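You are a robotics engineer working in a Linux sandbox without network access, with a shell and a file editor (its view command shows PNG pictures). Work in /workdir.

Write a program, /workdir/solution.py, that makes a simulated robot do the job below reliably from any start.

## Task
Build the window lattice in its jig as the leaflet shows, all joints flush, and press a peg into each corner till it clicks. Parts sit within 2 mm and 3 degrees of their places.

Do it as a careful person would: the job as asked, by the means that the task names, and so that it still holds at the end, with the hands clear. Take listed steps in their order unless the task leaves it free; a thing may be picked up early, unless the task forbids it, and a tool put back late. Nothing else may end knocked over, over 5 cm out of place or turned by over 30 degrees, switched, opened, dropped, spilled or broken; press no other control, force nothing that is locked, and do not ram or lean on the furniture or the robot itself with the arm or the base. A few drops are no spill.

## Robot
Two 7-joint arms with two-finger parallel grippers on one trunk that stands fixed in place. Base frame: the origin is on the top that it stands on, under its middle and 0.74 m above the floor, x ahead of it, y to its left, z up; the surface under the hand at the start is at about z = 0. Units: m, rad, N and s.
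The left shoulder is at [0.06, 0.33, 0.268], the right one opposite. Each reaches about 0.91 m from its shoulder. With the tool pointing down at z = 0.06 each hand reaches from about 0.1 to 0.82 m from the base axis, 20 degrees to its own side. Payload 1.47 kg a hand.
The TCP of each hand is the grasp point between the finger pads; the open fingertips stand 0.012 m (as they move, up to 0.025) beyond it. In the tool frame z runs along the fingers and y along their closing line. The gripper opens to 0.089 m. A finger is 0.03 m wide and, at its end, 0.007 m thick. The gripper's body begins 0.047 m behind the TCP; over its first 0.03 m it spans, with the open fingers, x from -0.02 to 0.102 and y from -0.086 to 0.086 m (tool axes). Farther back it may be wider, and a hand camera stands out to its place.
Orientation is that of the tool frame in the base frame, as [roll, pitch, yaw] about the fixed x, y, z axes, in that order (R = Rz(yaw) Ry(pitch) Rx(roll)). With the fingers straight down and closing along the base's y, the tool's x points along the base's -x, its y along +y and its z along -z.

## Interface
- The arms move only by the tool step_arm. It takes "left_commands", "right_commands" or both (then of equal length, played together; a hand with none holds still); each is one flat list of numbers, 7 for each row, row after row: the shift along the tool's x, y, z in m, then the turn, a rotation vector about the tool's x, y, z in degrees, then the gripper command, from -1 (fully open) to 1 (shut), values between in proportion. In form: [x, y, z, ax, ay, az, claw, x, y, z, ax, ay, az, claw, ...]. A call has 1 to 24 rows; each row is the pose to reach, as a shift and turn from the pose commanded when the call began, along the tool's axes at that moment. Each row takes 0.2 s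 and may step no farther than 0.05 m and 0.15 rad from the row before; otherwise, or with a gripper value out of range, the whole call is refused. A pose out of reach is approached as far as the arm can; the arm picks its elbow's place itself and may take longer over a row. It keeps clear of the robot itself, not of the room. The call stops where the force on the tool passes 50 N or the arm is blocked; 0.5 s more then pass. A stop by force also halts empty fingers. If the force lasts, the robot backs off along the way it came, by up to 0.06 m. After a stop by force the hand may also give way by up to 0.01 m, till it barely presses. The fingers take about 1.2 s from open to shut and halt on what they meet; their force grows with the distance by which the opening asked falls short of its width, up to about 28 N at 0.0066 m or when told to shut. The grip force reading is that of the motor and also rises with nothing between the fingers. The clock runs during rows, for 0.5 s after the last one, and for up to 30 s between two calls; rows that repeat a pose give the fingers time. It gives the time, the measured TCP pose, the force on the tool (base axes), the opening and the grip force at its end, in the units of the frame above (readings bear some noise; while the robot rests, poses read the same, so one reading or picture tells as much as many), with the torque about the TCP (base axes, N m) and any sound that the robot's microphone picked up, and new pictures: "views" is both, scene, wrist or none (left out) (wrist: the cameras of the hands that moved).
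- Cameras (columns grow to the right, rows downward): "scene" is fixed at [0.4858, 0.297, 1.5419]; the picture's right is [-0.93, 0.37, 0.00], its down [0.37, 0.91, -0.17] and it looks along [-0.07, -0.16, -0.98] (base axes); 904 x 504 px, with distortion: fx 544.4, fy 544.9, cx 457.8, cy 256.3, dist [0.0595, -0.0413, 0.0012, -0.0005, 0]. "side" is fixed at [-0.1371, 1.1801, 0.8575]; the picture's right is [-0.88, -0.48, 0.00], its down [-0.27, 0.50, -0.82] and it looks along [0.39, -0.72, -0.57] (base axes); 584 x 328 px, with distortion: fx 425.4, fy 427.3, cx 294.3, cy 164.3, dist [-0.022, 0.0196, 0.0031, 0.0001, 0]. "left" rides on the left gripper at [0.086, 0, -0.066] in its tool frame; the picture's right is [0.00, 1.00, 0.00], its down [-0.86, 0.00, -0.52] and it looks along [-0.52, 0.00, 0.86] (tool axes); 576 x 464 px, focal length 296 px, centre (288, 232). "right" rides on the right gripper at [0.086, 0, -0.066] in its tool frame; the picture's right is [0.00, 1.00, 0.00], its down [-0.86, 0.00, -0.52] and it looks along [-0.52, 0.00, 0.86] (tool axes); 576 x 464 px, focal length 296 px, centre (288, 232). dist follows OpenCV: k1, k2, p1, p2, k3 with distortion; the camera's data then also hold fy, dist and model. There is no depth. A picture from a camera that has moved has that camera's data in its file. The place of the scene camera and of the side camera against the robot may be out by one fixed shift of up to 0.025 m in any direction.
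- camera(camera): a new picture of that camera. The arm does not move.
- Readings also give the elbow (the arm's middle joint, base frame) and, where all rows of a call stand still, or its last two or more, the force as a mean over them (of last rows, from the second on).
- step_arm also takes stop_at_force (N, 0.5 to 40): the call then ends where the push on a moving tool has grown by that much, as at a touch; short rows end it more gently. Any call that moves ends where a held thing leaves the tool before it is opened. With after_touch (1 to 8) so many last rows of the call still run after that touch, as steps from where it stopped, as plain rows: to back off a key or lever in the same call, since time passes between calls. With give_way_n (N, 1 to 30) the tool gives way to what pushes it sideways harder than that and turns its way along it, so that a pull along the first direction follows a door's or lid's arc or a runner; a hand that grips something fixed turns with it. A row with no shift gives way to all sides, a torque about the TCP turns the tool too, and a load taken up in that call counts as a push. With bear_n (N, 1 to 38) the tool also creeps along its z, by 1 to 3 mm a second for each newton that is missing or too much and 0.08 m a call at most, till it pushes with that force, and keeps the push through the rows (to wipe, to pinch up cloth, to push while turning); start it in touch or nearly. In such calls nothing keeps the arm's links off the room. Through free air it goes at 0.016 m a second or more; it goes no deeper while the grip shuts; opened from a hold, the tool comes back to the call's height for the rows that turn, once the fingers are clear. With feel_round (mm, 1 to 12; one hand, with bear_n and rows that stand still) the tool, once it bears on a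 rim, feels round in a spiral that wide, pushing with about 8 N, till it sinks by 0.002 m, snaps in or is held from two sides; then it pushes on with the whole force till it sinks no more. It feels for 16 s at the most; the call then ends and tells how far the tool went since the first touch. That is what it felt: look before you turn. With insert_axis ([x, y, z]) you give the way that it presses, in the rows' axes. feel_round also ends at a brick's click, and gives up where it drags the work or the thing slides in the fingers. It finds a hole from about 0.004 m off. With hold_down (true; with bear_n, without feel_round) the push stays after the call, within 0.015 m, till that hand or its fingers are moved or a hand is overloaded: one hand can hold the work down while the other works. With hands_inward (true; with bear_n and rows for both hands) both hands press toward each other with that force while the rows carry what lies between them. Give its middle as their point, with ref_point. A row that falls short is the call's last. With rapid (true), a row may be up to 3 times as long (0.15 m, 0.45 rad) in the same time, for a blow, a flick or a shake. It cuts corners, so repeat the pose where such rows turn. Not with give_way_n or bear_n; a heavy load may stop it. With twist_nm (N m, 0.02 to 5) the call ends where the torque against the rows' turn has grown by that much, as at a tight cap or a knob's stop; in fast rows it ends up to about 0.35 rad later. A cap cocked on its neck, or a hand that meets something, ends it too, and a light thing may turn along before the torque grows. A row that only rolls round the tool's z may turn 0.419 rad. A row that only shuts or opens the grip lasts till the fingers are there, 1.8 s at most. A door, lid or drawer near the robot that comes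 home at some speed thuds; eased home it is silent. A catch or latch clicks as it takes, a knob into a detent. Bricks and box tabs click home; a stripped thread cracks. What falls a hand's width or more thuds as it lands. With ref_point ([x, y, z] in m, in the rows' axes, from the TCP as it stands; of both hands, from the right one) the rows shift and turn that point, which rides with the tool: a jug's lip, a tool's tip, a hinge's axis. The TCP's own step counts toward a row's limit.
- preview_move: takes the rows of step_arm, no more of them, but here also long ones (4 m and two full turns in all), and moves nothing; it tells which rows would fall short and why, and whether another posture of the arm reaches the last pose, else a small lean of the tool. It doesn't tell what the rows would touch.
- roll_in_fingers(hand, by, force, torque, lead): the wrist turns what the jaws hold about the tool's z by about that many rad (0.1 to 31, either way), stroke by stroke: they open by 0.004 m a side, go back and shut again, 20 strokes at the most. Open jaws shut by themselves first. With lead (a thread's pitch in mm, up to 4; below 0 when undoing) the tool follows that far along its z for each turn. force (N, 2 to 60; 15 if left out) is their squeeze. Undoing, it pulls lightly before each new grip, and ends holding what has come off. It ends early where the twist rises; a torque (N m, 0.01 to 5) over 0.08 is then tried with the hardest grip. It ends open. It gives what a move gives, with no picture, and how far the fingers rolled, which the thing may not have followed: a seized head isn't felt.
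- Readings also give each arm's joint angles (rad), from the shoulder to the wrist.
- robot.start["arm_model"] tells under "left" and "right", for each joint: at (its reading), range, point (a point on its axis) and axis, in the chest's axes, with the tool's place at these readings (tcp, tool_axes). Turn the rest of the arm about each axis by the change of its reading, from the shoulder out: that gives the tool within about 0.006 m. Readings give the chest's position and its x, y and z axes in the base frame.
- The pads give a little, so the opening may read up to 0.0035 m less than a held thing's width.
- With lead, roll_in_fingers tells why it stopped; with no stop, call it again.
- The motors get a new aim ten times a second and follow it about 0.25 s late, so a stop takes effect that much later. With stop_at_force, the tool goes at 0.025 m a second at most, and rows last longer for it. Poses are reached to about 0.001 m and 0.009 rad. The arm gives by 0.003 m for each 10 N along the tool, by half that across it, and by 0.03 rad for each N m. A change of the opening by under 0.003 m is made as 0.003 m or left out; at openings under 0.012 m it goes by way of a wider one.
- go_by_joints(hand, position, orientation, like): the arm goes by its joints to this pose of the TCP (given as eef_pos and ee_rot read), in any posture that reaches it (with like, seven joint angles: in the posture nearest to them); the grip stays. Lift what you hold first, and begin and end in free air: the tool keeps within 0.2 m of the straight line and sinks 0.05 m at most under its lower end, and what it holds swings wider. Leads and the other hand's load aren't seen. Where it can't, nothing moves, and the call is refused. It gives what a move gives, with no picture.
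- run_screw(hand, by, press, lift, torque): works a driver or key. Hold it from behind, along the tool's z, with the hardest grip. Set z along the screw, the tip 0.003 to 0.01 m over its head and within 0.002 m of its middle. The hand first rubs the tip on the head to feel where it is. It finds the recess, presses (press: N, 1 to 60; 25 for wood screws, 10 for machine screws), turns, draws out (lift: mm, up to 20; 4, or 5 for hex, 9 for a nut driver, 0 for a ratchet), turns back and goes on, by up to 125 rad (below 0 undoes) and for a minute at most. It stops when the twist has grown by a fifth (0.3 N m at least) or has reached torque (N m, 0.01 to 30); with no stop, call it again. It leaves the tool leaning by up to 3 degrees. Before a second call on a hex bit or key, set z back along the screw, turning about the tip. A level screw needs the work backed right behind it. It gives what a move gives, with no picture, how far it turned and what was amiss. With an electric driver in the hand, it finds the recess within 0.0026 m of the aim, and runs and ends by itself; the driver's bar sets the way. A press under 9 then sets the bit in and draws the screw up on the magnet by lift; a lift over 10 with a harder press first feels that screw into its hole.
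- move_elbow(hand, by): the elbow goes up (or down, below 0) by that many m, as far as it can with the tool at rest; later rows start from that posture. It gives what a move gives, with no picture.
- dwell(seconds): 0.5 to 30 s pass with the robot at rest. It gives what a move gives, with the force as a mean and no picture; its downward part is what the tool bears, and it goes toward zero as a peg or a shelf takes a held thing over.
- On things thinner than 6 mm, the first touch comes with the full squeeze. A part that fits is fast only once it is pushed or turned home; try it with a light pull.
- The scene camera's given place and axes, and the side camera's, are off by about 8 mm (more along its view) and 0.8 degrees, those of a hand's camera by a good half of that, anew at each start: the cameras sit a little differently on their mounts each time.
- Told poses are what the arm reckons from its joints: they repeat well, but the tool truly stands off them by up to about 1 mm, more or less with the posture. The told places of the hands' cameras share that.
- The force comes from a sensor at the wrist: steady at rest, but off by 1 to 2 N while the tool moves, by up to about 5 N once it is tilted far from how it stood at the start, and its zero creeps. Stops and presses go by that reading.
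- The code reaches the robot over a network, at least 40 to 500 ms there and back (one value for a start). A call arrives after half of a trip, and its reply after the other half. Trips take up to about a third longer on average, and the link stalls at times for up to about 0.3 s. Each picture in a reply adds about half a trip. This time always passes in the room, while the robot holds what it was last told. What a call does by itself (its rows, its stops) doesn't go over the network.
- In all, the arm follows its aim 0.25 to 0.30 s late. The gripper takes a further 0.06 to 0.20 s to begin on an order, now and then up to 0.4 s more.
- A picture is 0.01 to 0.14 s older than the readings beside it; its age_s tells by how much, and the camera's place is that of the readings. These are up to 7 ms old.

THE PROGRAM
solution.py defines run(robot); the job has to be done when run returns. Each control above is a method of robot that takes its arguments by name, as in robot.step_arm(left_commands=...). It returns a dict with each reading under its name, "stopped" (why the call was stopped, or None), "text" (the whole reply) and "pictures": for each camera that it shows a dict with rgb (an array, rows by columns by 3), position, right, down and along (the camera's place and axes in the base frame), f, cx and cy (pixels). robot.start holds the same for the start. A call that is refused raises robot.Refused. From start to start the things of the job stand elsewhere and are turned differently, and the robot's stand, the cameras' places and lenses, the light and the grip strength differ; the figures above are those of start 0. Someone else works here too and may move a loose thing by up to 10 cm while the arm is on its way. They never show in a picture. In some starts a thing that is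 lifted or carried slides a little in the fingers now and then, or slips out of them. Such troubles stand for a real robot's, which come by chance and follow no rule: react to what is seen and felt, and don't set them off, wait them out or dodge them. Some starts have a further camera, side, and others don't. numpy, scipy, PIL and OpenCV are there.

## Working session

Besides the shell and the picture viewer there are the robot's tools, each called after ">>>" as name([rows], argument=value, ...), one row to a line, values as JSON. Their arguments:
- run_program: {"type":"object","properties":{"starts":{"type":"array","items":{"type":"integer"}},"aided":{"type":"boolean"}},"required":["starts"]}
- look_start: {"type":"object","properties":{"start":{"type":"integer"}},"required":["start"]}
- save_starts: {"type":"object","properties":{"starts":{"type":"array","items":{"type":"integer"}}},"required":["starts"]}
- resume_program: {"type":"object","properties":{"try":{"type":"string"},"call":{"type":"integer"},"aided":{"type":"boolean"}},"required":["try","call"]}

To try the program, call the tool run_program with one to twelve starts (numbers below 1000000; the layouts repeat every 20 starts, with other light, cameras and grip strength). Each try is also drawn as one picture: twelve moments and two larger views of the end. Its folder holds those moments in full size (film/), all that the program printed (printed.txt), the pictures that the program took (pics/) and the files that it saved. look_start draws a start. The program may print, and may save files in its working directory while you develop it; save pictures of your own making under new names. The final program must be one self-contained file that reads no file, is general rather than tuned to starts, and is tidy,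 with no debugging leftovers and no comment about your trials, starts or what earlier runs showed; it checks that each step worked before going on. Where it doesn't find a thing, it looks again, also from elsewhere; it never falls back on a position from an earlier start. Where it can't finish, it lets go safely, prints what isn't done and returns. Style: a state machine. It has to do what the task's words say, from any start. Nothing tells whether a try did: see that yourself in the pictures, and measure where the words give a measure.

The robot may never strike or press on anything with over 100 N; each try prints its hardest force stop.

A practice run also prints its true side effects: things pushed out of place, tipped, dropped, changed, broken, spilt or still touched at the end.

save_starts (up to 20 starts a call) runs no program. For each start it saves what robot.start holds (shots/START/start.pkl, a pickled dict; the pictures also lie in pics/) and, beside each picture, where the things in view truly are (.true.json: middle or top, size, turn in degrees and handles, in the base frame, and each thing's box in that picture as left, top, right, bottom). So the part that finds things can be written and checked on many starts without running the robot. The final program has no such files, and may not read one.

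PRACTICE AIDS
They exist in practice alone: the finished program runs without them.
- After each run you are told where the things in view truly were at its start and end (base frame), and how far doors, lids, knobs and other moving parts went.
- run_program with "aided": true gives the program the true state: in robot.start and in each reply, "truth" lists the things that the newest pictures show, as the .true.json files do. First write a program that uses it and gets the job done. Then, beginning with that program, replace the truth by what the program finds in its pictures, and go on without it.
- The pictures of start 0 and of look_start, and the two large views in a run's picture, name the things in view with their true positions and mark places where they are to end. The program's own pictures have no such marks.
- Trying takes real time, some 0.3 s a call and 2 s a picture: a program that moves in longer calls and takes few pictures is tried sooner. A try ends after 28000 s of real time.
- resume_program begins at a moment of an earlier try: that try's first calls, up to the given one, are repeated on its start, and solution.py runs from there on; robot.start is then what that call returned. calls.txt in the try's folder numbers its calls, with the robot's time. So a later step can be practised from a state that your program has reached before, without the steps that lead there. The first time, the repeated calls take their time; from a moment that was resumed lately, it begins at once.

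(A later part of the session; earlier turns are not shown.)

>>> run_program(starts=[144,145,146,147,148,149,150,151,152,153,154,155])

```text
start 144: the program ran to its end; ended at 1287 s after 793 calls; force stops 0; side effects: none; picture: runs/029_start144/film.png
truly, at the start (base frame, m): lattice stile middle [0.306, 0.099, 0.011], turned -1.0 degrees; lower lattice bar middle [0.324, 0.201, 0.011], turned -3.0 degrees; lower lattice bar middle [0.289, 0.247, 0.011], turned 2.0 degrees; lower lattice bar middle [0.341, 0.288, 0.011], turned -3.0 degrees; lattice stile middle [0.286, 0.152, 0.011], turned 3.0 degrees; lattice rail middle [0.329, -0.275, 0.011], turned -2.0 degrees; cross lattice bar middle [0.316, -0.362, 0.011], turned -3.0 degrees; cross lattice bar middle [0.295, -0.4, 0.011], turned 0.0 degrees; cross lattice bar middle [0.238, -0.441, 0.011], turned -4.0 degrees; cross lattice bar middle [0.342, -0.499, 0.011], turned 8.0 degrees; lattice rail middle [0.319, -0.32, 0.011], turned 0.0 degrees; corner peg middle [0.209, 0.412, 0.008], turned -67.0 degrees; corner peg middle [0.508, 0.377, 0.008], turned 4.0 degrees; corner peg middle [0.229, 0.337, 0.023], turned 36.0 degrees; corner peg middle [0.435, 0.356, 0.008], turned -137.0 degrees; leaflet middle [0.589, -0.094, 0.133], turned -92.0 degrees
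truly, at the end (base frame, m): lattice stile middle [0.323, -0.19, 0.023], turned 0.0 degrees; lower lattice bar middle [0.323, -0.134, 0.023], turned 0.0 degrees; lower lattice bar middle [0.323, -0.08, 0.023], turned 0.0 degrees; lower lattice bar middle [0.323, -0.026, 0.023], turned 0.0 degrees; lattice stile middle [0.323, 0.03, 0.023], turned 0.0 degrees; lattice rail middle [0.435, -0.08, 0.023], turned 90.0 degrees; cross lattice bar middle [0.389, -0.08, 0.023], turned 90.0 degrees; cross lattice bar middle [0.257, -0.08, 0.023], turned 90.0 degrees; cross lattice bar middle [0.345, -0.08, 0.023], turned 90.0 degrees; cross lattice bar middle [0.301, -0.08, 0.023], turned 90.0 degrees; lattice rail middle [0.211, -0.08, 0.023], turned 90.0 degrees; corner peg middle [0.211, 0.03, 0.031], turned -99.0 degrees; corner peg middle [0.435, 0.03, 0.031], turned -32.0 degrees; corner peg middle [0.211, -0.19, 0.031], turned -11.0 degrees; corner peg middle [0.435, -0.19, 0.031], turned -136.0 degrees; slat blank middle [0.236, -0.592, 0.066], turned -90.0 degrees
PICK_BAR: the left hand fell short
LAY_OUT_PEG: the peg is no longer where it was
CARRY_PEG: the corner is out of reach
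CHECK_PEG: the peg doesn't lie the right way round yet
The lattice is built and pegged.

start 145: the program ran to its end; ended at 1276 s after 738 calls; force stops 0; side effects: none; picture: runs/029_start145/film.png
truly, at the start (base frame, m): lattice stile middle [0.37, 0.261, 0.011], turned 0.0 degrees; lower lattice bar middle [0.391, 0.351, 0.011], turned -179.0 degrees; lower lattice bar middle [0.31, 0.422, 0.011], turned 1.0 degrees; lower lattice bar middle [0.398, 0.454, 0.011], turned 0.0 degrees; lattice stile middle [0.374, 0.308, 0.011], turned -3.0 degrees; lattice rail middle [0.307, -0.127, 0.011], turned -5.0 degrees; cross lattice bar middle [0.38, -0.216, 0.011], turned -2.0 degrees; cross lattice bar middle [0.412, -0.272, 0.011], turned -1.0 degrees; cross lattice bar middle [0.378, -0.318, 0.011], turned 0.0 degrees; cross lattice bar middle [0.351, -0.388, 0.011], turned 3.0 degrees; lattice rail middle [0.431, -0.178, 0.011], turned -179.0 degrees; corner peg middle [0.497, 0.569, 0.008], turned 164.0 degrees; corner peg middle [0.536, 0.415, 0.008], turned 29.0 degrees; corner peg middle [0.313, 0.22, 0.007], turned 110.0 degrees; corner peg middle [0.247, 0.51, 0.008], turned -30.0 degrees; leaflet middle [0.639, 0.07, 0.133], turned -90.0 degrees
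truly, at the end (base frame, m): lattice stile middle [0.373, -0.04, 0.023], turned 0.0 degrees; lower lattice bar middle [0.373, 0.016, 0.023], turned 180.0 degrees; lower lattice bar middle [0.373, 0.07, 0.023], turned 0.0 degrees; lower lattice bar middle [0.373, 0.124, 0.023], turned 0.0 degrees; lattice stile middle [0.373, 0.18, 0.023], turned 0.0 degrees; lattice rail middle [0.485, 0.07, 0.023], turned 90.0 degrees; cross lattice bar middle [0.439, 0.07, 0.023], turned 90.0 degrees; cross lattice bar middle [0.307, 0.07, 0.023], turned 90.0 degrees; cross lattice bar middle [0.395, 0.07, 0.023], turned 90.0 degrees; cross lattice bar middle [0.351, 0.07, 0.023], turned 90.0 degrees; lattice rail middle [0.261, 0.07, 0.023], turned -90.0 degrees; corner peg middle [0.261, -0.04, 0.031], turned -82.0 degrees; corner peg middle [0.485, -0.04, 0.031], turned -95.0 degrees; corner peg middle [0.485, 0.18, 0.031], turned -124.0 degrees; corner peg middle [0.261, 0.18, 0.031], turned 56.0 degrees; clamping wedge middle [0.286, -0.498, 0.046], turned -90.0 degrees
CARRY_PEG: the left hand didn't get there (stopped in row 7 (left hand): the held thing left the tool; the commanded pose is now the measured one)
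The lattice is built and pegged.

start 146: the program ran to its end; ended at 1212 s after 759 calls; force stops 0; side effects: none; picture: runs/029_start146/film.png
truly, at the start (base frame, m): lattice stile middle [0.366, 0.265, 0.011], turned -178.0 degrees; lower lattice bar middle [0.367, 0.357, 0.011], turned -1.0 degrees; lower lattice bar middle [0.396, 0.395, 0.011], turned -3.0 degrees; lower lattice bar middle [0.334, 0.45, 0.011], turned 0.0 degrees; lattice stile middle [0.376, 0.312, 0.011], turned 0.0 degrees; lattice rail middle [0.329, -0.113, 0.011], turned 4.0 degrees; cross lattice bar middle [0.331, -0.217, 0.011], turned 174.0 degrees; cross lattice bar middle [0.361, -0.266, 0.011], turned -3.0 degrees; cross lattice bar middle [0.314, -0.319, 0.011], turned 2.0 degrees; cross lattice bar middle [0.447, -0.36, 0.011], turned 177.0 degrees; lattice rail middle [0.369, -0.17, 0.011], turned 0.0 degrees; corner peg middle [0.362, 0.578, 0.008], turned 157.0 degrees; corner peg middle [0.483, 0.5, 0.008], turned -71.0 degrees; corner peg middle [0.588, 0.505, 0.008], turned -88.0 degrees; corner peg middle [0.163, 0.505, 0.008], turned -59.0 degrees; leaflet middle [0.639, 0.07, 0.133], turned -90.0 degrees
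truly, at the end (base frame, m): lattice stile middle [0.373, -0.04, 0.023], turned 180.0 degrees; lower lattice bar middle [0.373, 0.016, 0.023], turned 0.0 degrees; lower lattice bar middle [0.373, 0.07, 0.023], turned 0.0 degrees; lower lattice bar middle [0.373, 0.124, 0.023], turned 0.0 degrees; lattice stile middle [0.373, 0.18, 0.023], turned 0.0 degrees; lattice rail middle [0.485, 0.07, 0.023], turned 90.0 degrees; cross lattice bar middle [0.439, 0.07, 0.023], turned -90.0 degrees; cross lattice bar middle [0.307, 0.07, 0.023], turned 90.0 degrees; cross lattice bar middle [0.395, 0.07, 0.023], turned 90.0 degrees; cross lattice bar middle [0.351, 0.07, 0.023], turned -90.0 degrees; lattice rail middle [0.261, 0.07, 0.023], turned 90.0 degrees; corner peg middle [0.485, -0.04, 0.031], turned -88.0 degrees; corner peg middle [0.261, 0.18, 0.031], turned -79.0 degrees; corner peg middle [0.261, -0.04, 0.031], turned -92.0 degrees; corner peg middle [0.485, 0.18, 0.031], turned -79.0 degrees; clamping wedge middle [0.286, -0.498, 0.046], turned -90.0 degrees
CARRY_BAR: the left hand didn't get there (stopped in row 5 (left hand): the held thing left the tool; the commanded pose is now the measured one)
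CARRY_PEG: the left hand didn't get there (stopped in row 12 (left hand): the held thing left the tool; the commanded pose is now the measured one)
The lattice is built and pegged.

start 147: the program ran to its end; ended at 1168 s after 789 calls; force stops 0; side effects: none; picture: runs/029_start147/film.png
truly, at the start (base frame, m): lattice stile middle [0.385, 0.151, 0.011], turned -1.0 degrees; lower lattice bar middle [0.377, 0.259, 0.011], turned 0.0 degrees; lower lattice bar middle [0.54, 0.51, 0.011], turned 174.0 degrees; lower lattice bar middle [0.332, 0.349, 0.011], turned -1.0 degrees; lattice stile middle [0.387, 0.215, 0.011], turned -4.0 degrees; lattice rail middle [0.369, -0.207, 0.011], turned 0.0 degrees; cross lattice bar middle [0.406, -0.309, 0.011], turned 0.0 degrees; cross lattice bar middle [0.469, -0.352, 0.011], turned -2.0 degrees; cross lattice bar middle [0.384, -0.406, 0.011], turned -7.0 degrees; cross lattice bar middle [0.455, -0.472, 0.011], turned 5.0 degrees; lattice rail middle [0.37, -0.247, 0.011], turned -1.0 degrees; corner peg middle [0.568, 0.254, 0.008], turned 80.0 degrees; corner peg middle [0.35, 0.303, 0.008], turned -119.0 degrees; corner peg middle [0.585, 0.307, 0.008], turned 29.0 degrees; corner peg middle [0.173, 0.292, 0.008], turned 38.0 degrees; leaflet middle [0.639, -0.03, 0.133], turned -90.0 degrees
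truly, at the end (base frame, m): lattice stile middle [0.373, -0.14, 0.023], turned 0.0 degrees; lower lattice bar middle [0.373, -0.084, 0.023], turned 0.0 degrees; lower lattice bar middle [0.373, 0.024, 0.023], turned -180.0 degrees; lower lattice bar middle [0.373, -0.03, 0.023], turned 0.0 degrees; lattice stile middle [0.373, 0.08, 0.023], turned 0.0 degrees; lattice rail middle [0.485, -0.03, 0.023], turned 90.0 degrees; cross lattice bar middle [0.439, -0.03, 0.023], turned 90.0 degrees; cross lattice bar middle [0.307, -0.03, 0.023], turned 90.0 degrees; cross lattice bar middle [0.395, -0.03, 0.023], turned 90.0 degrees; cross lattice bar middle [0.351, -0.03, 0.023], turned 90.0 degrees; lattice rail middle [0.261, -0.03, 0.023], turned 90.0 degrees; corner peg middle [0.261, -0.14, 0.031], turned -124.0 degrees; corner peg middle [0.485, 0.08, 0.031], turned -79.0 degrees; corner peg middle [0.485, -0.14, 0.031], turned -177.0 degrees; corner peg middle [0.261, 0.08, 0.031], turned -96.0 degrees; slat blank middle [0.286, -0.542, 0.066], turned -90.0 degrees
FREE_BAR: the fingers had no room at the rail
CHECK_PEG: the peg doesn't lie the right way round yet
CHECK_PEG: the peg doesn't lie the right way round yet
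The lattice is built and pegged.

start 148: the program ran to its end; ended at 1448 s after 775 calls; force stops 0; side effects: none; picture: runs/029_start148/film.png
truly, at the start (base frame, m): lattice stile middle [0.345, 0.249, 0.011], turned 3.0 degrees; lower lattice bar middle [0.447, 0.373, 0.011], turned 2.0 degrees; lower lattice bar middle [0.461, 0.578, 0.011], turned 165.0 degrees; lower lattice bar middle [0.209, 0.424, 0.011], turned 174.0 degrees; lattice stile middle [0.291, 0.311, 0.011], turned 177.0 degrees; lattice rail middle [0.355, -0.115, 0.011], turned 4.0 degrees; cross lattice bar middle [0.373, -0.228, 0.011], turned 0.0 degrees; cross lattice bar middle [0.369, -0.263, 0.011], turned 0.0 degrees; cross lattice bar middle [0.461, -0.304, 0.011], turned -180.0 degrees; cross lattice bar middle [0.459, -0.375, 0.011], turned -7.0 degrees; lattice rail middle [0.357, -0.182, 0.011], turned -2.0 degrees; corner peg middle [0.461, 0.43, 0.008], turned -151.0 degrees; corner peg middle [0.596, 0.432, 0.008], turned -46.0 degrees; corner peg middle [0.245, 0.56, 0.008], turned 55.0 degrees; corner peg middle [0.505, 0.307, 0.008], turned 32.0 degrees; leaflet middle [0.641, 0.106, 0.133], turned -88.0 degrees
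truly, at the end (base frame, m): lattice stile middle [0.373, -0.04, 0.023], turned 0.0 degrees; lower lattice bar middle [0.373, 0.016, 0.023], turned 0.0 degrees; lower lattice bar middle [0.373, 0.124, 0.023], turned -180.0 degrees; lower lattice bar middle [0.373, 0.07, 0.023], turned -180.0 degrees; lattice stile middle [0.373, 0.18, 0.023], turned -180.0 degrees; lattice rail middle [0.485, 0.07, 0.023], turned 90.0 degrees; cross lattice bar middle [0.439, 0.07, 0.023], turned 90.0 degrees; cross lattice bar middle [0.307, 0.07, 0.023], turned 90.0 degrees; cross lattice bar middle [0.395, 0.07, 0.023], turned -90.0 degrees; cross lattice bar middle [0.351, 0.07, 0.023], turned 90.0 degrees; lattice rail middle [0.261, 0.07, 0.023], turned 90.0 degrees; corner peg middle [0.261, -0.04, 0.031], turned -79.0 degrees; corner peg middle [0.485, 0.18, 0.031], turned -79.0 degrees; corner peg middle [0.261, 0.18, 0.031], turned 80.0 degrees; corner peg middle [0.485, -0.04, 0.031], turned 90.0 degrees; clamping wedge middle [0.286, -0.498, 0.046], turned -90.0 degrees
LAY_OUT_PEG: the peg is no longer where it was
CARRY_PEG: the left hand didn't get there (stopped in row 16 (left hand): the held thing left the tool; the commanded pose is now the measured one)
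The lattice is built and pegged.

start 149: the program ran to its end; ended at 1316 s after 704 calls; force stops 0; side effects: none; picture: runs/029_start149/film.png
truly, at the start (base frame, m): lattice stile middle [0.152, 0.189, 0.011], turned 2.0 degrees; lower lattice bar middle [0.322, 0.312, 0.011], turned 0.0 degrees; lower lattice bar middle [0.326, 0.357, 0.011], turned 5.0 degrees; lower lattice bar middle [0.285, 0.409, 0.011], turned 2.0 degrees; lattice stile middle [0.327, 0.265, 0.011], turned -2.0 degrees; lattice rail middle [0.206, -0.168, 0.011], turned -6.0 degrees; cross lattice bar middle [0.328, -0.281, 0.011], turned -1.0 degrees; cross lattice bar middle [0.304, -0.322, 0.011], turned 2.0 degrees; cross lattice bar middle [0.293, -0.366, 0.011], turned -3.0 degrees; cross lattice bar middle [0.32, -0.423, 0.011], turned -6.0 degrees; lattice rail middle [0.317, -0.231, 0.011], turned -1.0 degrees; corner peg middle [0.506, 0.462, 0.008], turned 21.0 degrees; corner peg middle [0.202, 0.46, 0.008], turned -167.0 degrees; corner peg middle [0.2, 0.534, 0.008], turned -105.0 degrees; corner peg middle [0.346, 0.529, 0.008], turned 53.0 degrees; peg stand middle [0.323, 0.452, 0.011], turned -90.0 degrees
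truly, at the end (base frame, m): lattice stile middle [0.323, -0.09, 0.023], turned 0.0 degrees; lower lattice bar middle [0.323, -0.034, 0.023], turned 0.0 degrees; lower lattice bar middle [0.323, 0.02, 0.023], turned 0.0 degrees; lower lattice bar middle [0.323, 0.074, 0.023], turned 0.0 degrees; lattice stile middle [0.323, 0.13, 0.023], turned 0.0 degrees; lattice rail middle [0.435, 0.02, 0.023], turned 90.0 degrees; cross lattice bar middle [0.389, 0.02, 0.023], turned 90.0 degrees; cross lattice bar middle [0.257, 0.02, 0.023], turned 90.0 degrees; cross lattice bar middle [0.345, 0.02, 0.023], turned 90.0 degrees; cross lattice bar middle [0.301, 0.02, 0.023], turned 90.0 degrees; lattice rail middle [0.211, 0.02, 0.023], turned 90.0 degrees; corner peg middle [0.435, -0.09, 0.031], turned -47.0 degrees; corner peg middle [0.435, 0.13, 0.031], turned -79.0 degrees; corner peg middle [0.211, 0.13, 0.031], turned -79.0 degrees; corner peg middle [0.211, -0.09, 0.031], turned 4.0 degrees; clamping wedge middle [0.236, -0.548, 0.046], turned -90.0 degrees
The lattice is built and pegged.

start 150: the program ran to its end; ended at 1251 s after 791 calls; force stops 0; side effects: none; picture: runs/029_start150/film.png
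truly, at the start (base frame, m): lattice stile middle [0.389, 0.064, 0.011], turned -3.0 degrees; lower lattice bar middle [0.406, 0.166, 0.011], turned -2.0 degrees; lower lattice bar middle [0.371, 0.205, 0.011], turned -2.0 degrees; lower lattice bar middle [0.397, 0.249, 0.011], turned -1.0 degrees; lattice stile middle [0.368, 0.116, 0.011], turned 3.0 degrees; lattice rail middle [0.387, -0.322, 0.011], turned -5.0 degrees; cross lattice bar middle [0.377, -0.419, 0.011], turned 0.0 degrees; cross lattice bar middle [0.283, -0.484, 0.011], turned 2.0 degrees; cross lattice bar middle [0.251, -0.595, 0.011], turned -2.0 degrees; cross lattice bar middle [0.382, -0.535, 0.011], turned -8.0 degrees; lattice rail middle [0.395, -0.379, 0.011], turned 2.0 degrees; corner peg middle [0.412, 0.396, 0.008], turned 152.0 degrees; corner peg middle [0.165, 0.305, 0.008], turned 84.0 degrees; corner peg middle [0.418, 0.347, 0.008], turned 150.0 degrees; corner peg middle [0.265, 0.39, 0.008], turned 115.0 degrees; leaflet middle [0.644, -0.159, 0.133], turned -90.0 degrees
truly, at the end (base frame, m): lattice stile middle [0.373, -0.24, 0.023], turned 0.0 degrees; lower lattice bar middle [0.373, -0.184, 0.023], turned 0.0 degrees; lower lattice bar middle [0.373, -0.13, 0.023], turned 0.0 degrees; lower lattice bar middle [0.373, -0.076, 0.023], turned 0.0 degrees; lattice stile middle [0.373, -0.02, 0.023], turned 0.0 degrees; lattice rail middle [0.485, -0.13, 0.023], turned 90.0 degrees; cross lattice bar middle [0.439, -0.13, 0.023], turned 90.0 degrees; cross lattice bar middle [0.307, -0.13, 0.023], turned 90.0 degrees; cross lattice bar middle [0.351, -0.13, 0.023], turned 90.0 degrees; cross lattice bar middle [0.395, -0.13, 0.023], turned 90.0 degrees; lattice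 rail middle [0.261, -0.13, 0.023], turned 90.0 degrees; corner peg middle [0.485, -0.02, 0.031], turned -78.0 degrees; corner peg middle [0.261, -0.24, 0.031], turned 6.0 degrees; corner peg middle [0.261, -0.02, 0.031], turned -91.0 degrees; corner peg middle [0.485, -0.24, 0.031], turned -168.0 degrees; slat blank middle [0.286, -0.642, 0.066], turned -90.0 degrees
CARRY_BAR: the right hand didn't get there (stopped in row 5 (right hand): the held thing left the tool; the commanded pose is now the measured one)
CARRY_PEG: the left hand didn't get there (stopped in row 20 (left hand): the held thing left the tool; the commanded pose is now the measured one)
The lattice is built and pegged.

start 151: the program ran to its end; ended at 1122 s after 748 calls; force stops 0; side effects: none; picture: runs/029_start151/film.png
truly, at the start (base frame, m): lattice stile middle [0.205, 0.098, 0.011], turned -4.0 degrees; lower lattice bar middle [0.293, 0.24, 0.011], turned -173.0 degrees; lower lattice bar middle [0.441, 0.395, 0.011], turned -1.0 degrees; lower lattice bar middle [0.35, 0.296, 0.011], turned 3.0 degrees; lattice stile middle [0.384, 0.173, 0.011], turned -3.0 degrees; lattice rail middle [0.341, -0.277, 0.011], turned 2.0 degrees; cross lattice bar middle [0.288, -0.37, 0.011], turned 1.0 degrees; cross lattice bar middle [0.362, -0.422, 0.011], turned 2.0 degrees; cross lattice bar middle [0.289, -0.479, 0.011], turned 0.0 degrees; cross lattice bar middle [0.224, -0.516, 0.011], turned -2.0 degrees; lattice rail middle [0.313, -0.327, 0.011], turned -3.0 degrees; corner peg middle [0.53, 0.254, 0.008], turned 76.0 degrees; corner peg middle [0.421, 0.466, 0.008], turned 23.0 degrees; corner peg middle [0.452, 0.342, 0.008], turned 12.0 degrees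; corner peg middle [0.231, 0.447, 0.008], turned -37.0 degrees; leaflet middle [0.598, -0.074, 0.133], turned -89.0 degrees
truly, at the end (base frame, m): lattice stile middle [0.323, -0.19, 0.023], turned 0.0 degrees; lower lattice bar middle [0.323, -0.134, 0.023], turned -180.0 degrees; lower lattice bar middle [0.323, -0.026, 0.023], turned 0.0 degrees; lower lattice bar middle [0.323, -0.08, 0.023], turned 0.0 degrees; lattice stile middle [0.323, 0.03, 0.023], turned 0.0 degrees; lattice rail middle [0.435, -0.08, 0.023], turned 90.0 degrees; cross lattice bar middle [0.389, -0.08, 0.023], turned 90.0 degrees; cross lattice bar middle [0.257, -0.08, 0.023], turned 90.0 degrees; cross lattice bar middle [0.345, -0.08, 0.023], turned 90.0 degrees; cross lattice bar middle [0.301, -0.08, 0.023], turned 90.0 degrees; lattice rail middle [0.211, -0.08, 0.023], turned 90.0 degrees; corner peg middle [0.211, -0.19, 0.031], turned -45.0 degrees; corner peg middle [0.435, 0.03, 0.031], turned -73.0 degrees; corner peg middle [0.435, -0.19, 0.031], turned -133.0 degrees; corner peg middle [0.211, 0.03, 0.031], turned -91.0 degrees; slat blank middle [0.236, -0.592, 0.066], turned -90.0 degrees
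CARRY_BAR: the left hand fell short
PICK_BAR: the cross bar is no longer where it was
The lattice is built and pegged.

start 152: the program ran to its end; ended at 1193 s after 728 calls; force stops 0; side effects: none; picture: runs/029_start152/film.png
truly, at the start (base frame, m): lattice stile middle [0.333, 0.259, 0.011], turned 5.0 degrees; lower lattice bar middle [0.329, 0.36, 0.011], turned -7.0 degrees; lower lattice bar middle [0.262, 0.424, 0.011], turned 4.0 degrees; lower lattice bar middle [0.55, 0.57, 0.011], turned -177.0 degrees; lattice stile middle [0.369, 0.31, 0.011], turned 0.0 degrees; lattice rail middle [0.354, -0.12, 0.011], turned -1.0 degrees; cross lattice bar middle [0.52, -0.227, 0.011], turned 180.0 degrees; cross lattice bar middle [0.416, -0.264, 0.011], turned -4.0 degrees; cross lattice bar middle [0.379, -0.302, 0.011], turned 0.0 degrees; cross lattice bar middle [0.363, -0.379, 0.011], turned 0.0 degrees; lattice rail middle [0.381, -0.169, 0.011], turned 3.0 degrees; corner peg middle [0.21, 0.503, 0.008], turned 47.0 degrees; corner peg middle [0.542, 0.456, 0.008], turned -81.0 degrees; corner peg middle [0.343, 0.592, 0.008], turned -2.0 degrees; corner peg middle [0.228, 0.565, 0.008], turned -42.0 degrees; leaflet middle [0.642, 0.086, 0.133], turned -88.0 degrees
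truly, at the end (base frame, m): lattice stile middle [0.373, -0.04, 0.023], turned 0.0 degrees; lower lattice bar middle [0.373, 0.016, 0.023], turned 0.0 degrees; lower lattice bar middle [0.373, 0.07, 0.023], turned 0.0 degrees; lower lattice bar middle [0.373, 0.124, 0.023], turned 180.0 degrees; lattice stile middle [0.373, 0.18, 0.023], turned 0.0 degrees; lattice rail middle [0.485, 0.07, 0.023], turned 90.0 degrees; cross lattice bar middle [0.439, 0.07, 0.023], turned -90.0 degrees; cross lattice bar middle [0.307, 0.07, 0.023], turned 90.0 degrees; cross lattice bar middle [0.395, 0.07, 0.023], turned 90.0 degrees; cross lattice bar middle [0.351, 0.07, 0.023], turned 90.0 degrees; lattice rail middle [0.261, 0.07, 0.023], turned 90.0 degrees; corner peg middle [0.485, 0.18, 0.031], turned -83.0 degrees; corner peg middle [0.261, 0.18, 0.031], turned -92.0 degrees; corner peg middle [0.261, -0.04, 0.031], turned -90.0 degrees; corner peg middle [0.485, -0.04, 0.031], turned -80.0 degrees; clamping wedge middle [0.286, -0.498, 0.046], turned -90.0 degrees
PICK_BAR: the left hand fell short
The lattice is built and pegged.

start 153: the program ran to its end; ended at 1116 s after 722 calls; force stops 0; side effects: none; picture: runs/029_start153/film.png
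truly, at the start (base frame, m): lattice stile middle [0.277, 0.164, 0.011], turned -1.0 degrees; lower lattice bar middle [0.405, 0.258, 0.011], turned -179.0 degrees; lower lattice bar middle [0.414, 0.305, 0.011], turned -4.0 degrees; lower lattice bar middle [0.3, 0.355, 0.011], turned 2.0 degrees; lattice stile middle [0.366, 0.208, 0.011], turned 0.0 degrees; lattice rail middle [0.389, -0.203, 0.011], turned -2.0 degrees; cross lattice bar middle [0.368, -0.323, 0.011], turned -1.0 degrees; cross lattice bar middle [0.442, -0.373, 0.011], turned -2.0 degrees; cross lattice bar middle [0.377, -0.407, 0.011], turned 0.0 degrees; cross lattice bar middle [0.493, -0.464, 0.011], turned -177.0 degrees; lattice rail middle [0.365, -0.265, 0.011], turned 7.0 degrees; corner peg middle [0.386, 0.449, 0.008], turned 57.0 degrees; corner peg middle [0.272, 0.489, 0.008], turned 11.0 degrees; corner peg middle [0.317, 0.509, 0.008], turned 127.0 degrees; corner peg middle [0.244, 0.437, 0.008], turned 88.0 degrees; leaflet middle [0.644, -0.023, 0.133], turned -91.0 degrees
truly, at the end (base frame, m): lattice stile middle [0.373, -0.14, 0.023], turned 0.0 degrees; lower lattice bar middle [0.373, -0.03, 0.023], turned 180.0 degrees; lower lattice bar middle [0.373, -0.084, 0.023], turned 0.0 degrees; lower lattice bar middle [0.373, 0.024, 0.023], turned 0.0 degrees; lattice stile middle [0.373, 0.08, 0.023], turned 0.0 degrees; lattice rail middle [0.485, -0.03, 0.023], turned 90.0 degrees; cross lattice bar middle [0.439, -0.03, 0.023], turned 90.0 degrees; cross lattice bar middle [0.307, -0.03, 0.023], turned 90.0 degrees; cross lattice bar middle [0.395, -0.03, 0.023], turned 90.0 degrees; cross lattice bar middle [0.351, -0.03, 0.023], turned -90.0 degrees;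 lattice rail middle [0.261, -0.03, 0.023], turned 90.0 degrees; corner peg middle [0.485, -0.14, 0.031], turned -132.0 degrees; corner peg middle [0.261, 0.08, 0.031], turned -85.0 degrees; corner peg middle [0.261, -0.14, 0.031], turned -92.0 degrees; corner peg middle [0.485, 0.08, 0.031], turned -99.0 degrees; slat blank middle [0.286, -0.542, 0.066], turned -90.0 degrees
PICK_BAR: the lower bar is no longer where it was
The lattice is built and pegged.

start 154: the program ran to its end; ended at 1693 s after 838 calls; force stops 0; side effects: none; picture: runs/029_start154/film.png
truly, at the start (base frame, m): lattice stile middle [0.351, 0.261, 0.011], turned -1.0 degrees; lower lattice bar middle [0.426, 0.36, 0.011], turned -3.0 degrees; lower lattice bar middle [0.25, 0.426, 0.011], turned 0.0 degrees; lower lattice bar middle [0.303, 0.607, 0.011], turned -179.0 degrees; lattice stile middle [0.384, 0.314, 0.011], turned -2.0 degrees; lattice rail middle [0.382, -0.107, 0.011], turned 3.0 degrees; cross lattice bar middle [0.39, -0.221, 0.011], turned 2.0 degrees; cross lattice bar middle [0.373, -0.26, 0.011], turned 1.0 degrees; cross lattice bar middle [0.399, -0.307, 0.011], turned -2.0 degrees; cross lattice bar middle [0.355, -0.351, 0.011], turned -3.0 degrees; lattice rail middle [0.375, -0.169, 0.011], turned 0.0 degrees; corner peg middle [0.508, 0.42, 0.008], turned 82.0 degrees; corner peg middle [0.492, 0.485, 0.008], turned -68.0 degrees; corner peg middle [0.295, 0.484, 0.008], turned -178.0 degrees; corner peg middle [0.334, 0.221, 0.008], turned 113.0 degrees; leaflet middle [0.64, 0.053, 0.133], turned -90.0 degrees
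truly, at the end (base frame, m): lattice stile middle [0.373, -0.04, 0.023], turned 0.0 degrees; lower lattice bar middle [0.373, 0.016, 0.023], turned 0.0 degrees; lower lattice bar middle [0.373, 0.07, 0.023], turned 0.0 degrees; lower lattice bar middle [0.373, 0.124, 0.023], turned 180.0 degrees; lattice stile middle [0.373, 0.18, 0.023], turned 0.0 degrees; lattice rail middle [0.485, 0.07, 0.023], turned 90.0 degrees; cross lattice bar middle [0.439, 0.07, 0.023], turned -90.0 degrees; cross lattice bar middle [0.307, 0.07, 0.023], turned 90.0 degrees; cross lattice bar middle [0.395, 0.07, 0.023], turned 90.0 degrees; cross lattice bar middle [0.351, 0.07, 0.023], turned 90.0 degrees; lattice rail middle [0.261, 0.07, 0.023], turned 90.0 degrees; corner peg middle [0.485, -0.04, 0.031], turned -107.0 degrees; corner peg middle [0.261, 0.18, 0.031], turned 11.0 degrees; corner peg middle [0.261, -0.04, 0.031], turned -84.0 degrees; corner peg middle [0.485, 0.18, 0.031], turned 147.0 degrees; clamping wedge middle [0.286, -0.498, 0.046], turned -90.0 degrees
PICK_BAR: the stile is no longer where it was
CARRY_BAR: the left hand didn't get there (stopped in row 10 (left hand): the held thing left the tool; the commanded pose is now the measured one)
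CARRY_BAR: the right hand didn't get there (stopped in row 5 (right hand): the held thing left the tool; the commanded pose is now the measured one)
LAY_OUT_PEG: the fingers met something beside the peg
CHECK_PEG: the peg doesn't lie the right way round yet
The lattice is built and pegged.

start 155: the program ran to its end; ended at 1343 s after 787 calls; force stops 0; side effects: none; picture: runs/029_start155/film.png
truly, at the start (base frame, m): lattice stile middle [0.429, 0.058, 0.011], turned -1.0 degrees; lower lattice bar middle [0.335, 0.168, 0.011], turned -179.0 degrees; lower lattice bar middle [0.397, 0.21, 0.011], turned -2.0 degrees; lower lattice bar middle [0.383, 0.258, 0.011], turned 1.0 degrees; lattice stile middle [0.335, 0.128, 0.011], turned 1.0 degrees; lattice rail middle [0.326, -0.32, 0.011], turned 3.0 degrees; cross lattice bar middle [0.357, -0.408, 0.011], turned -1.0 degrees; cross lattice bar middle [0.395, -0.474, 0.011], turned 6.0 degrees; cross lattice bar middle [0.426, -0.594, 0.011], turned 180.0 degrees; cross lattice bar middle [0.39, -0.532, 0.011], turned 4.0 degrees; lattice rail middle [0.347, -0.371, 0.011], turned 0.0 degrees; corner peg middle [0.13, 0.223, 0.008], turned -14.0 degrees; corner peg middle [0.266, 0.385, 0.008], turned -105.0 degrees; corner peg middle [0.427, 0.382, 0.008], turned 91.0 degrees; corner peg middle [0.585, 0.239, 0.008], turned -49.0 degrees; leaflet middle [0.644, -0.194, 0.133], turned -90.0 degrees
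truly, at the end (base frame, m): lattice stile middle [0.373, -0.24, 0.023], turned 0.0 degrees; lower lattice bar middle [0.373, -0.184, 0.023], turned 180.0 degrees; lower lattice bar middle [0.373, -0.13, 0.023], turned 0.0 degrees; lower lattice bar middle [0.373, -0.076, 0.023], turned 0.0 degrees; lattice stile middle [0.373, -0.02, 0.023], turned 0.0 degrees; lattice rail middle [0.485, -0.13, 0.023], turned 90.0 degrees; cross lattice bar middle [0.439, -0.13, 0.023], turned 90.0 degrees; cross lattice bar middle [0.307, -0.13, 0.023], turned 90.0 degrees; cross lattice bar middle [0.351, -0.13, 0.023], turned -90.0 degrees; cross lattice bar middle [0.395, -0.13, 0.023], turned 90.0 degrees; lattice rail middle [0.261, -0.13, 0.023], turned 90.0 degrees; corner peg middle [0.485, -0.02, 0.031], turned -92.0 degrees; corner peg middle [0.261, -0.02, 0.031], turned -89.0 degrees; corner peg middle [0.485, -0.24, 0.031], turned -149.0 degrees; corner peg middle [0.261, -0.24, 0.031], turned -12.0 degrees; slat blank middle [0.286, -0.642, 0.066], turned -90.0 degrees
SEAT_BAR: the right hand fell short
PICK_BAR: the cross bar is no longer where it was
CHECK_PEG: the peg doesn't lie the right way round yet
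The lattice is built and pegged.
```

```bash
cd /workdir && cmp solution.py dev/final_v3.py && echo same && wc -l solution.py && grep -nE "truth|open\(|imwrite|\.save\(|pickle|start [0-9]|trial|TODO|debug" solution.py | head; ls; ls -d */ | head -50
```

```text
same
1562 solution.py
727:def in_the_open(points, jig):
804:        if self.jig is not None and not in_the_open(apply(pose, HAND), self.jig).all():
1231:                    if in_the_open(apply(stripe, [-0.04 * X, 0.04 * X]), arm.jig).any()]
1405:                    if spot[0] > 0 and in_the_open(spot - 0.025 * X, jig) and not (aside and relief(jig, spot))]
build.sh
data
dev
m.png
m1.png
m2.png
m3.png
pics
runs
shots
solution.py
src
start0
summ.py
tr.sh
why.sh
data/
dev/
pics/
runs/
shots/
src/
start0/
```

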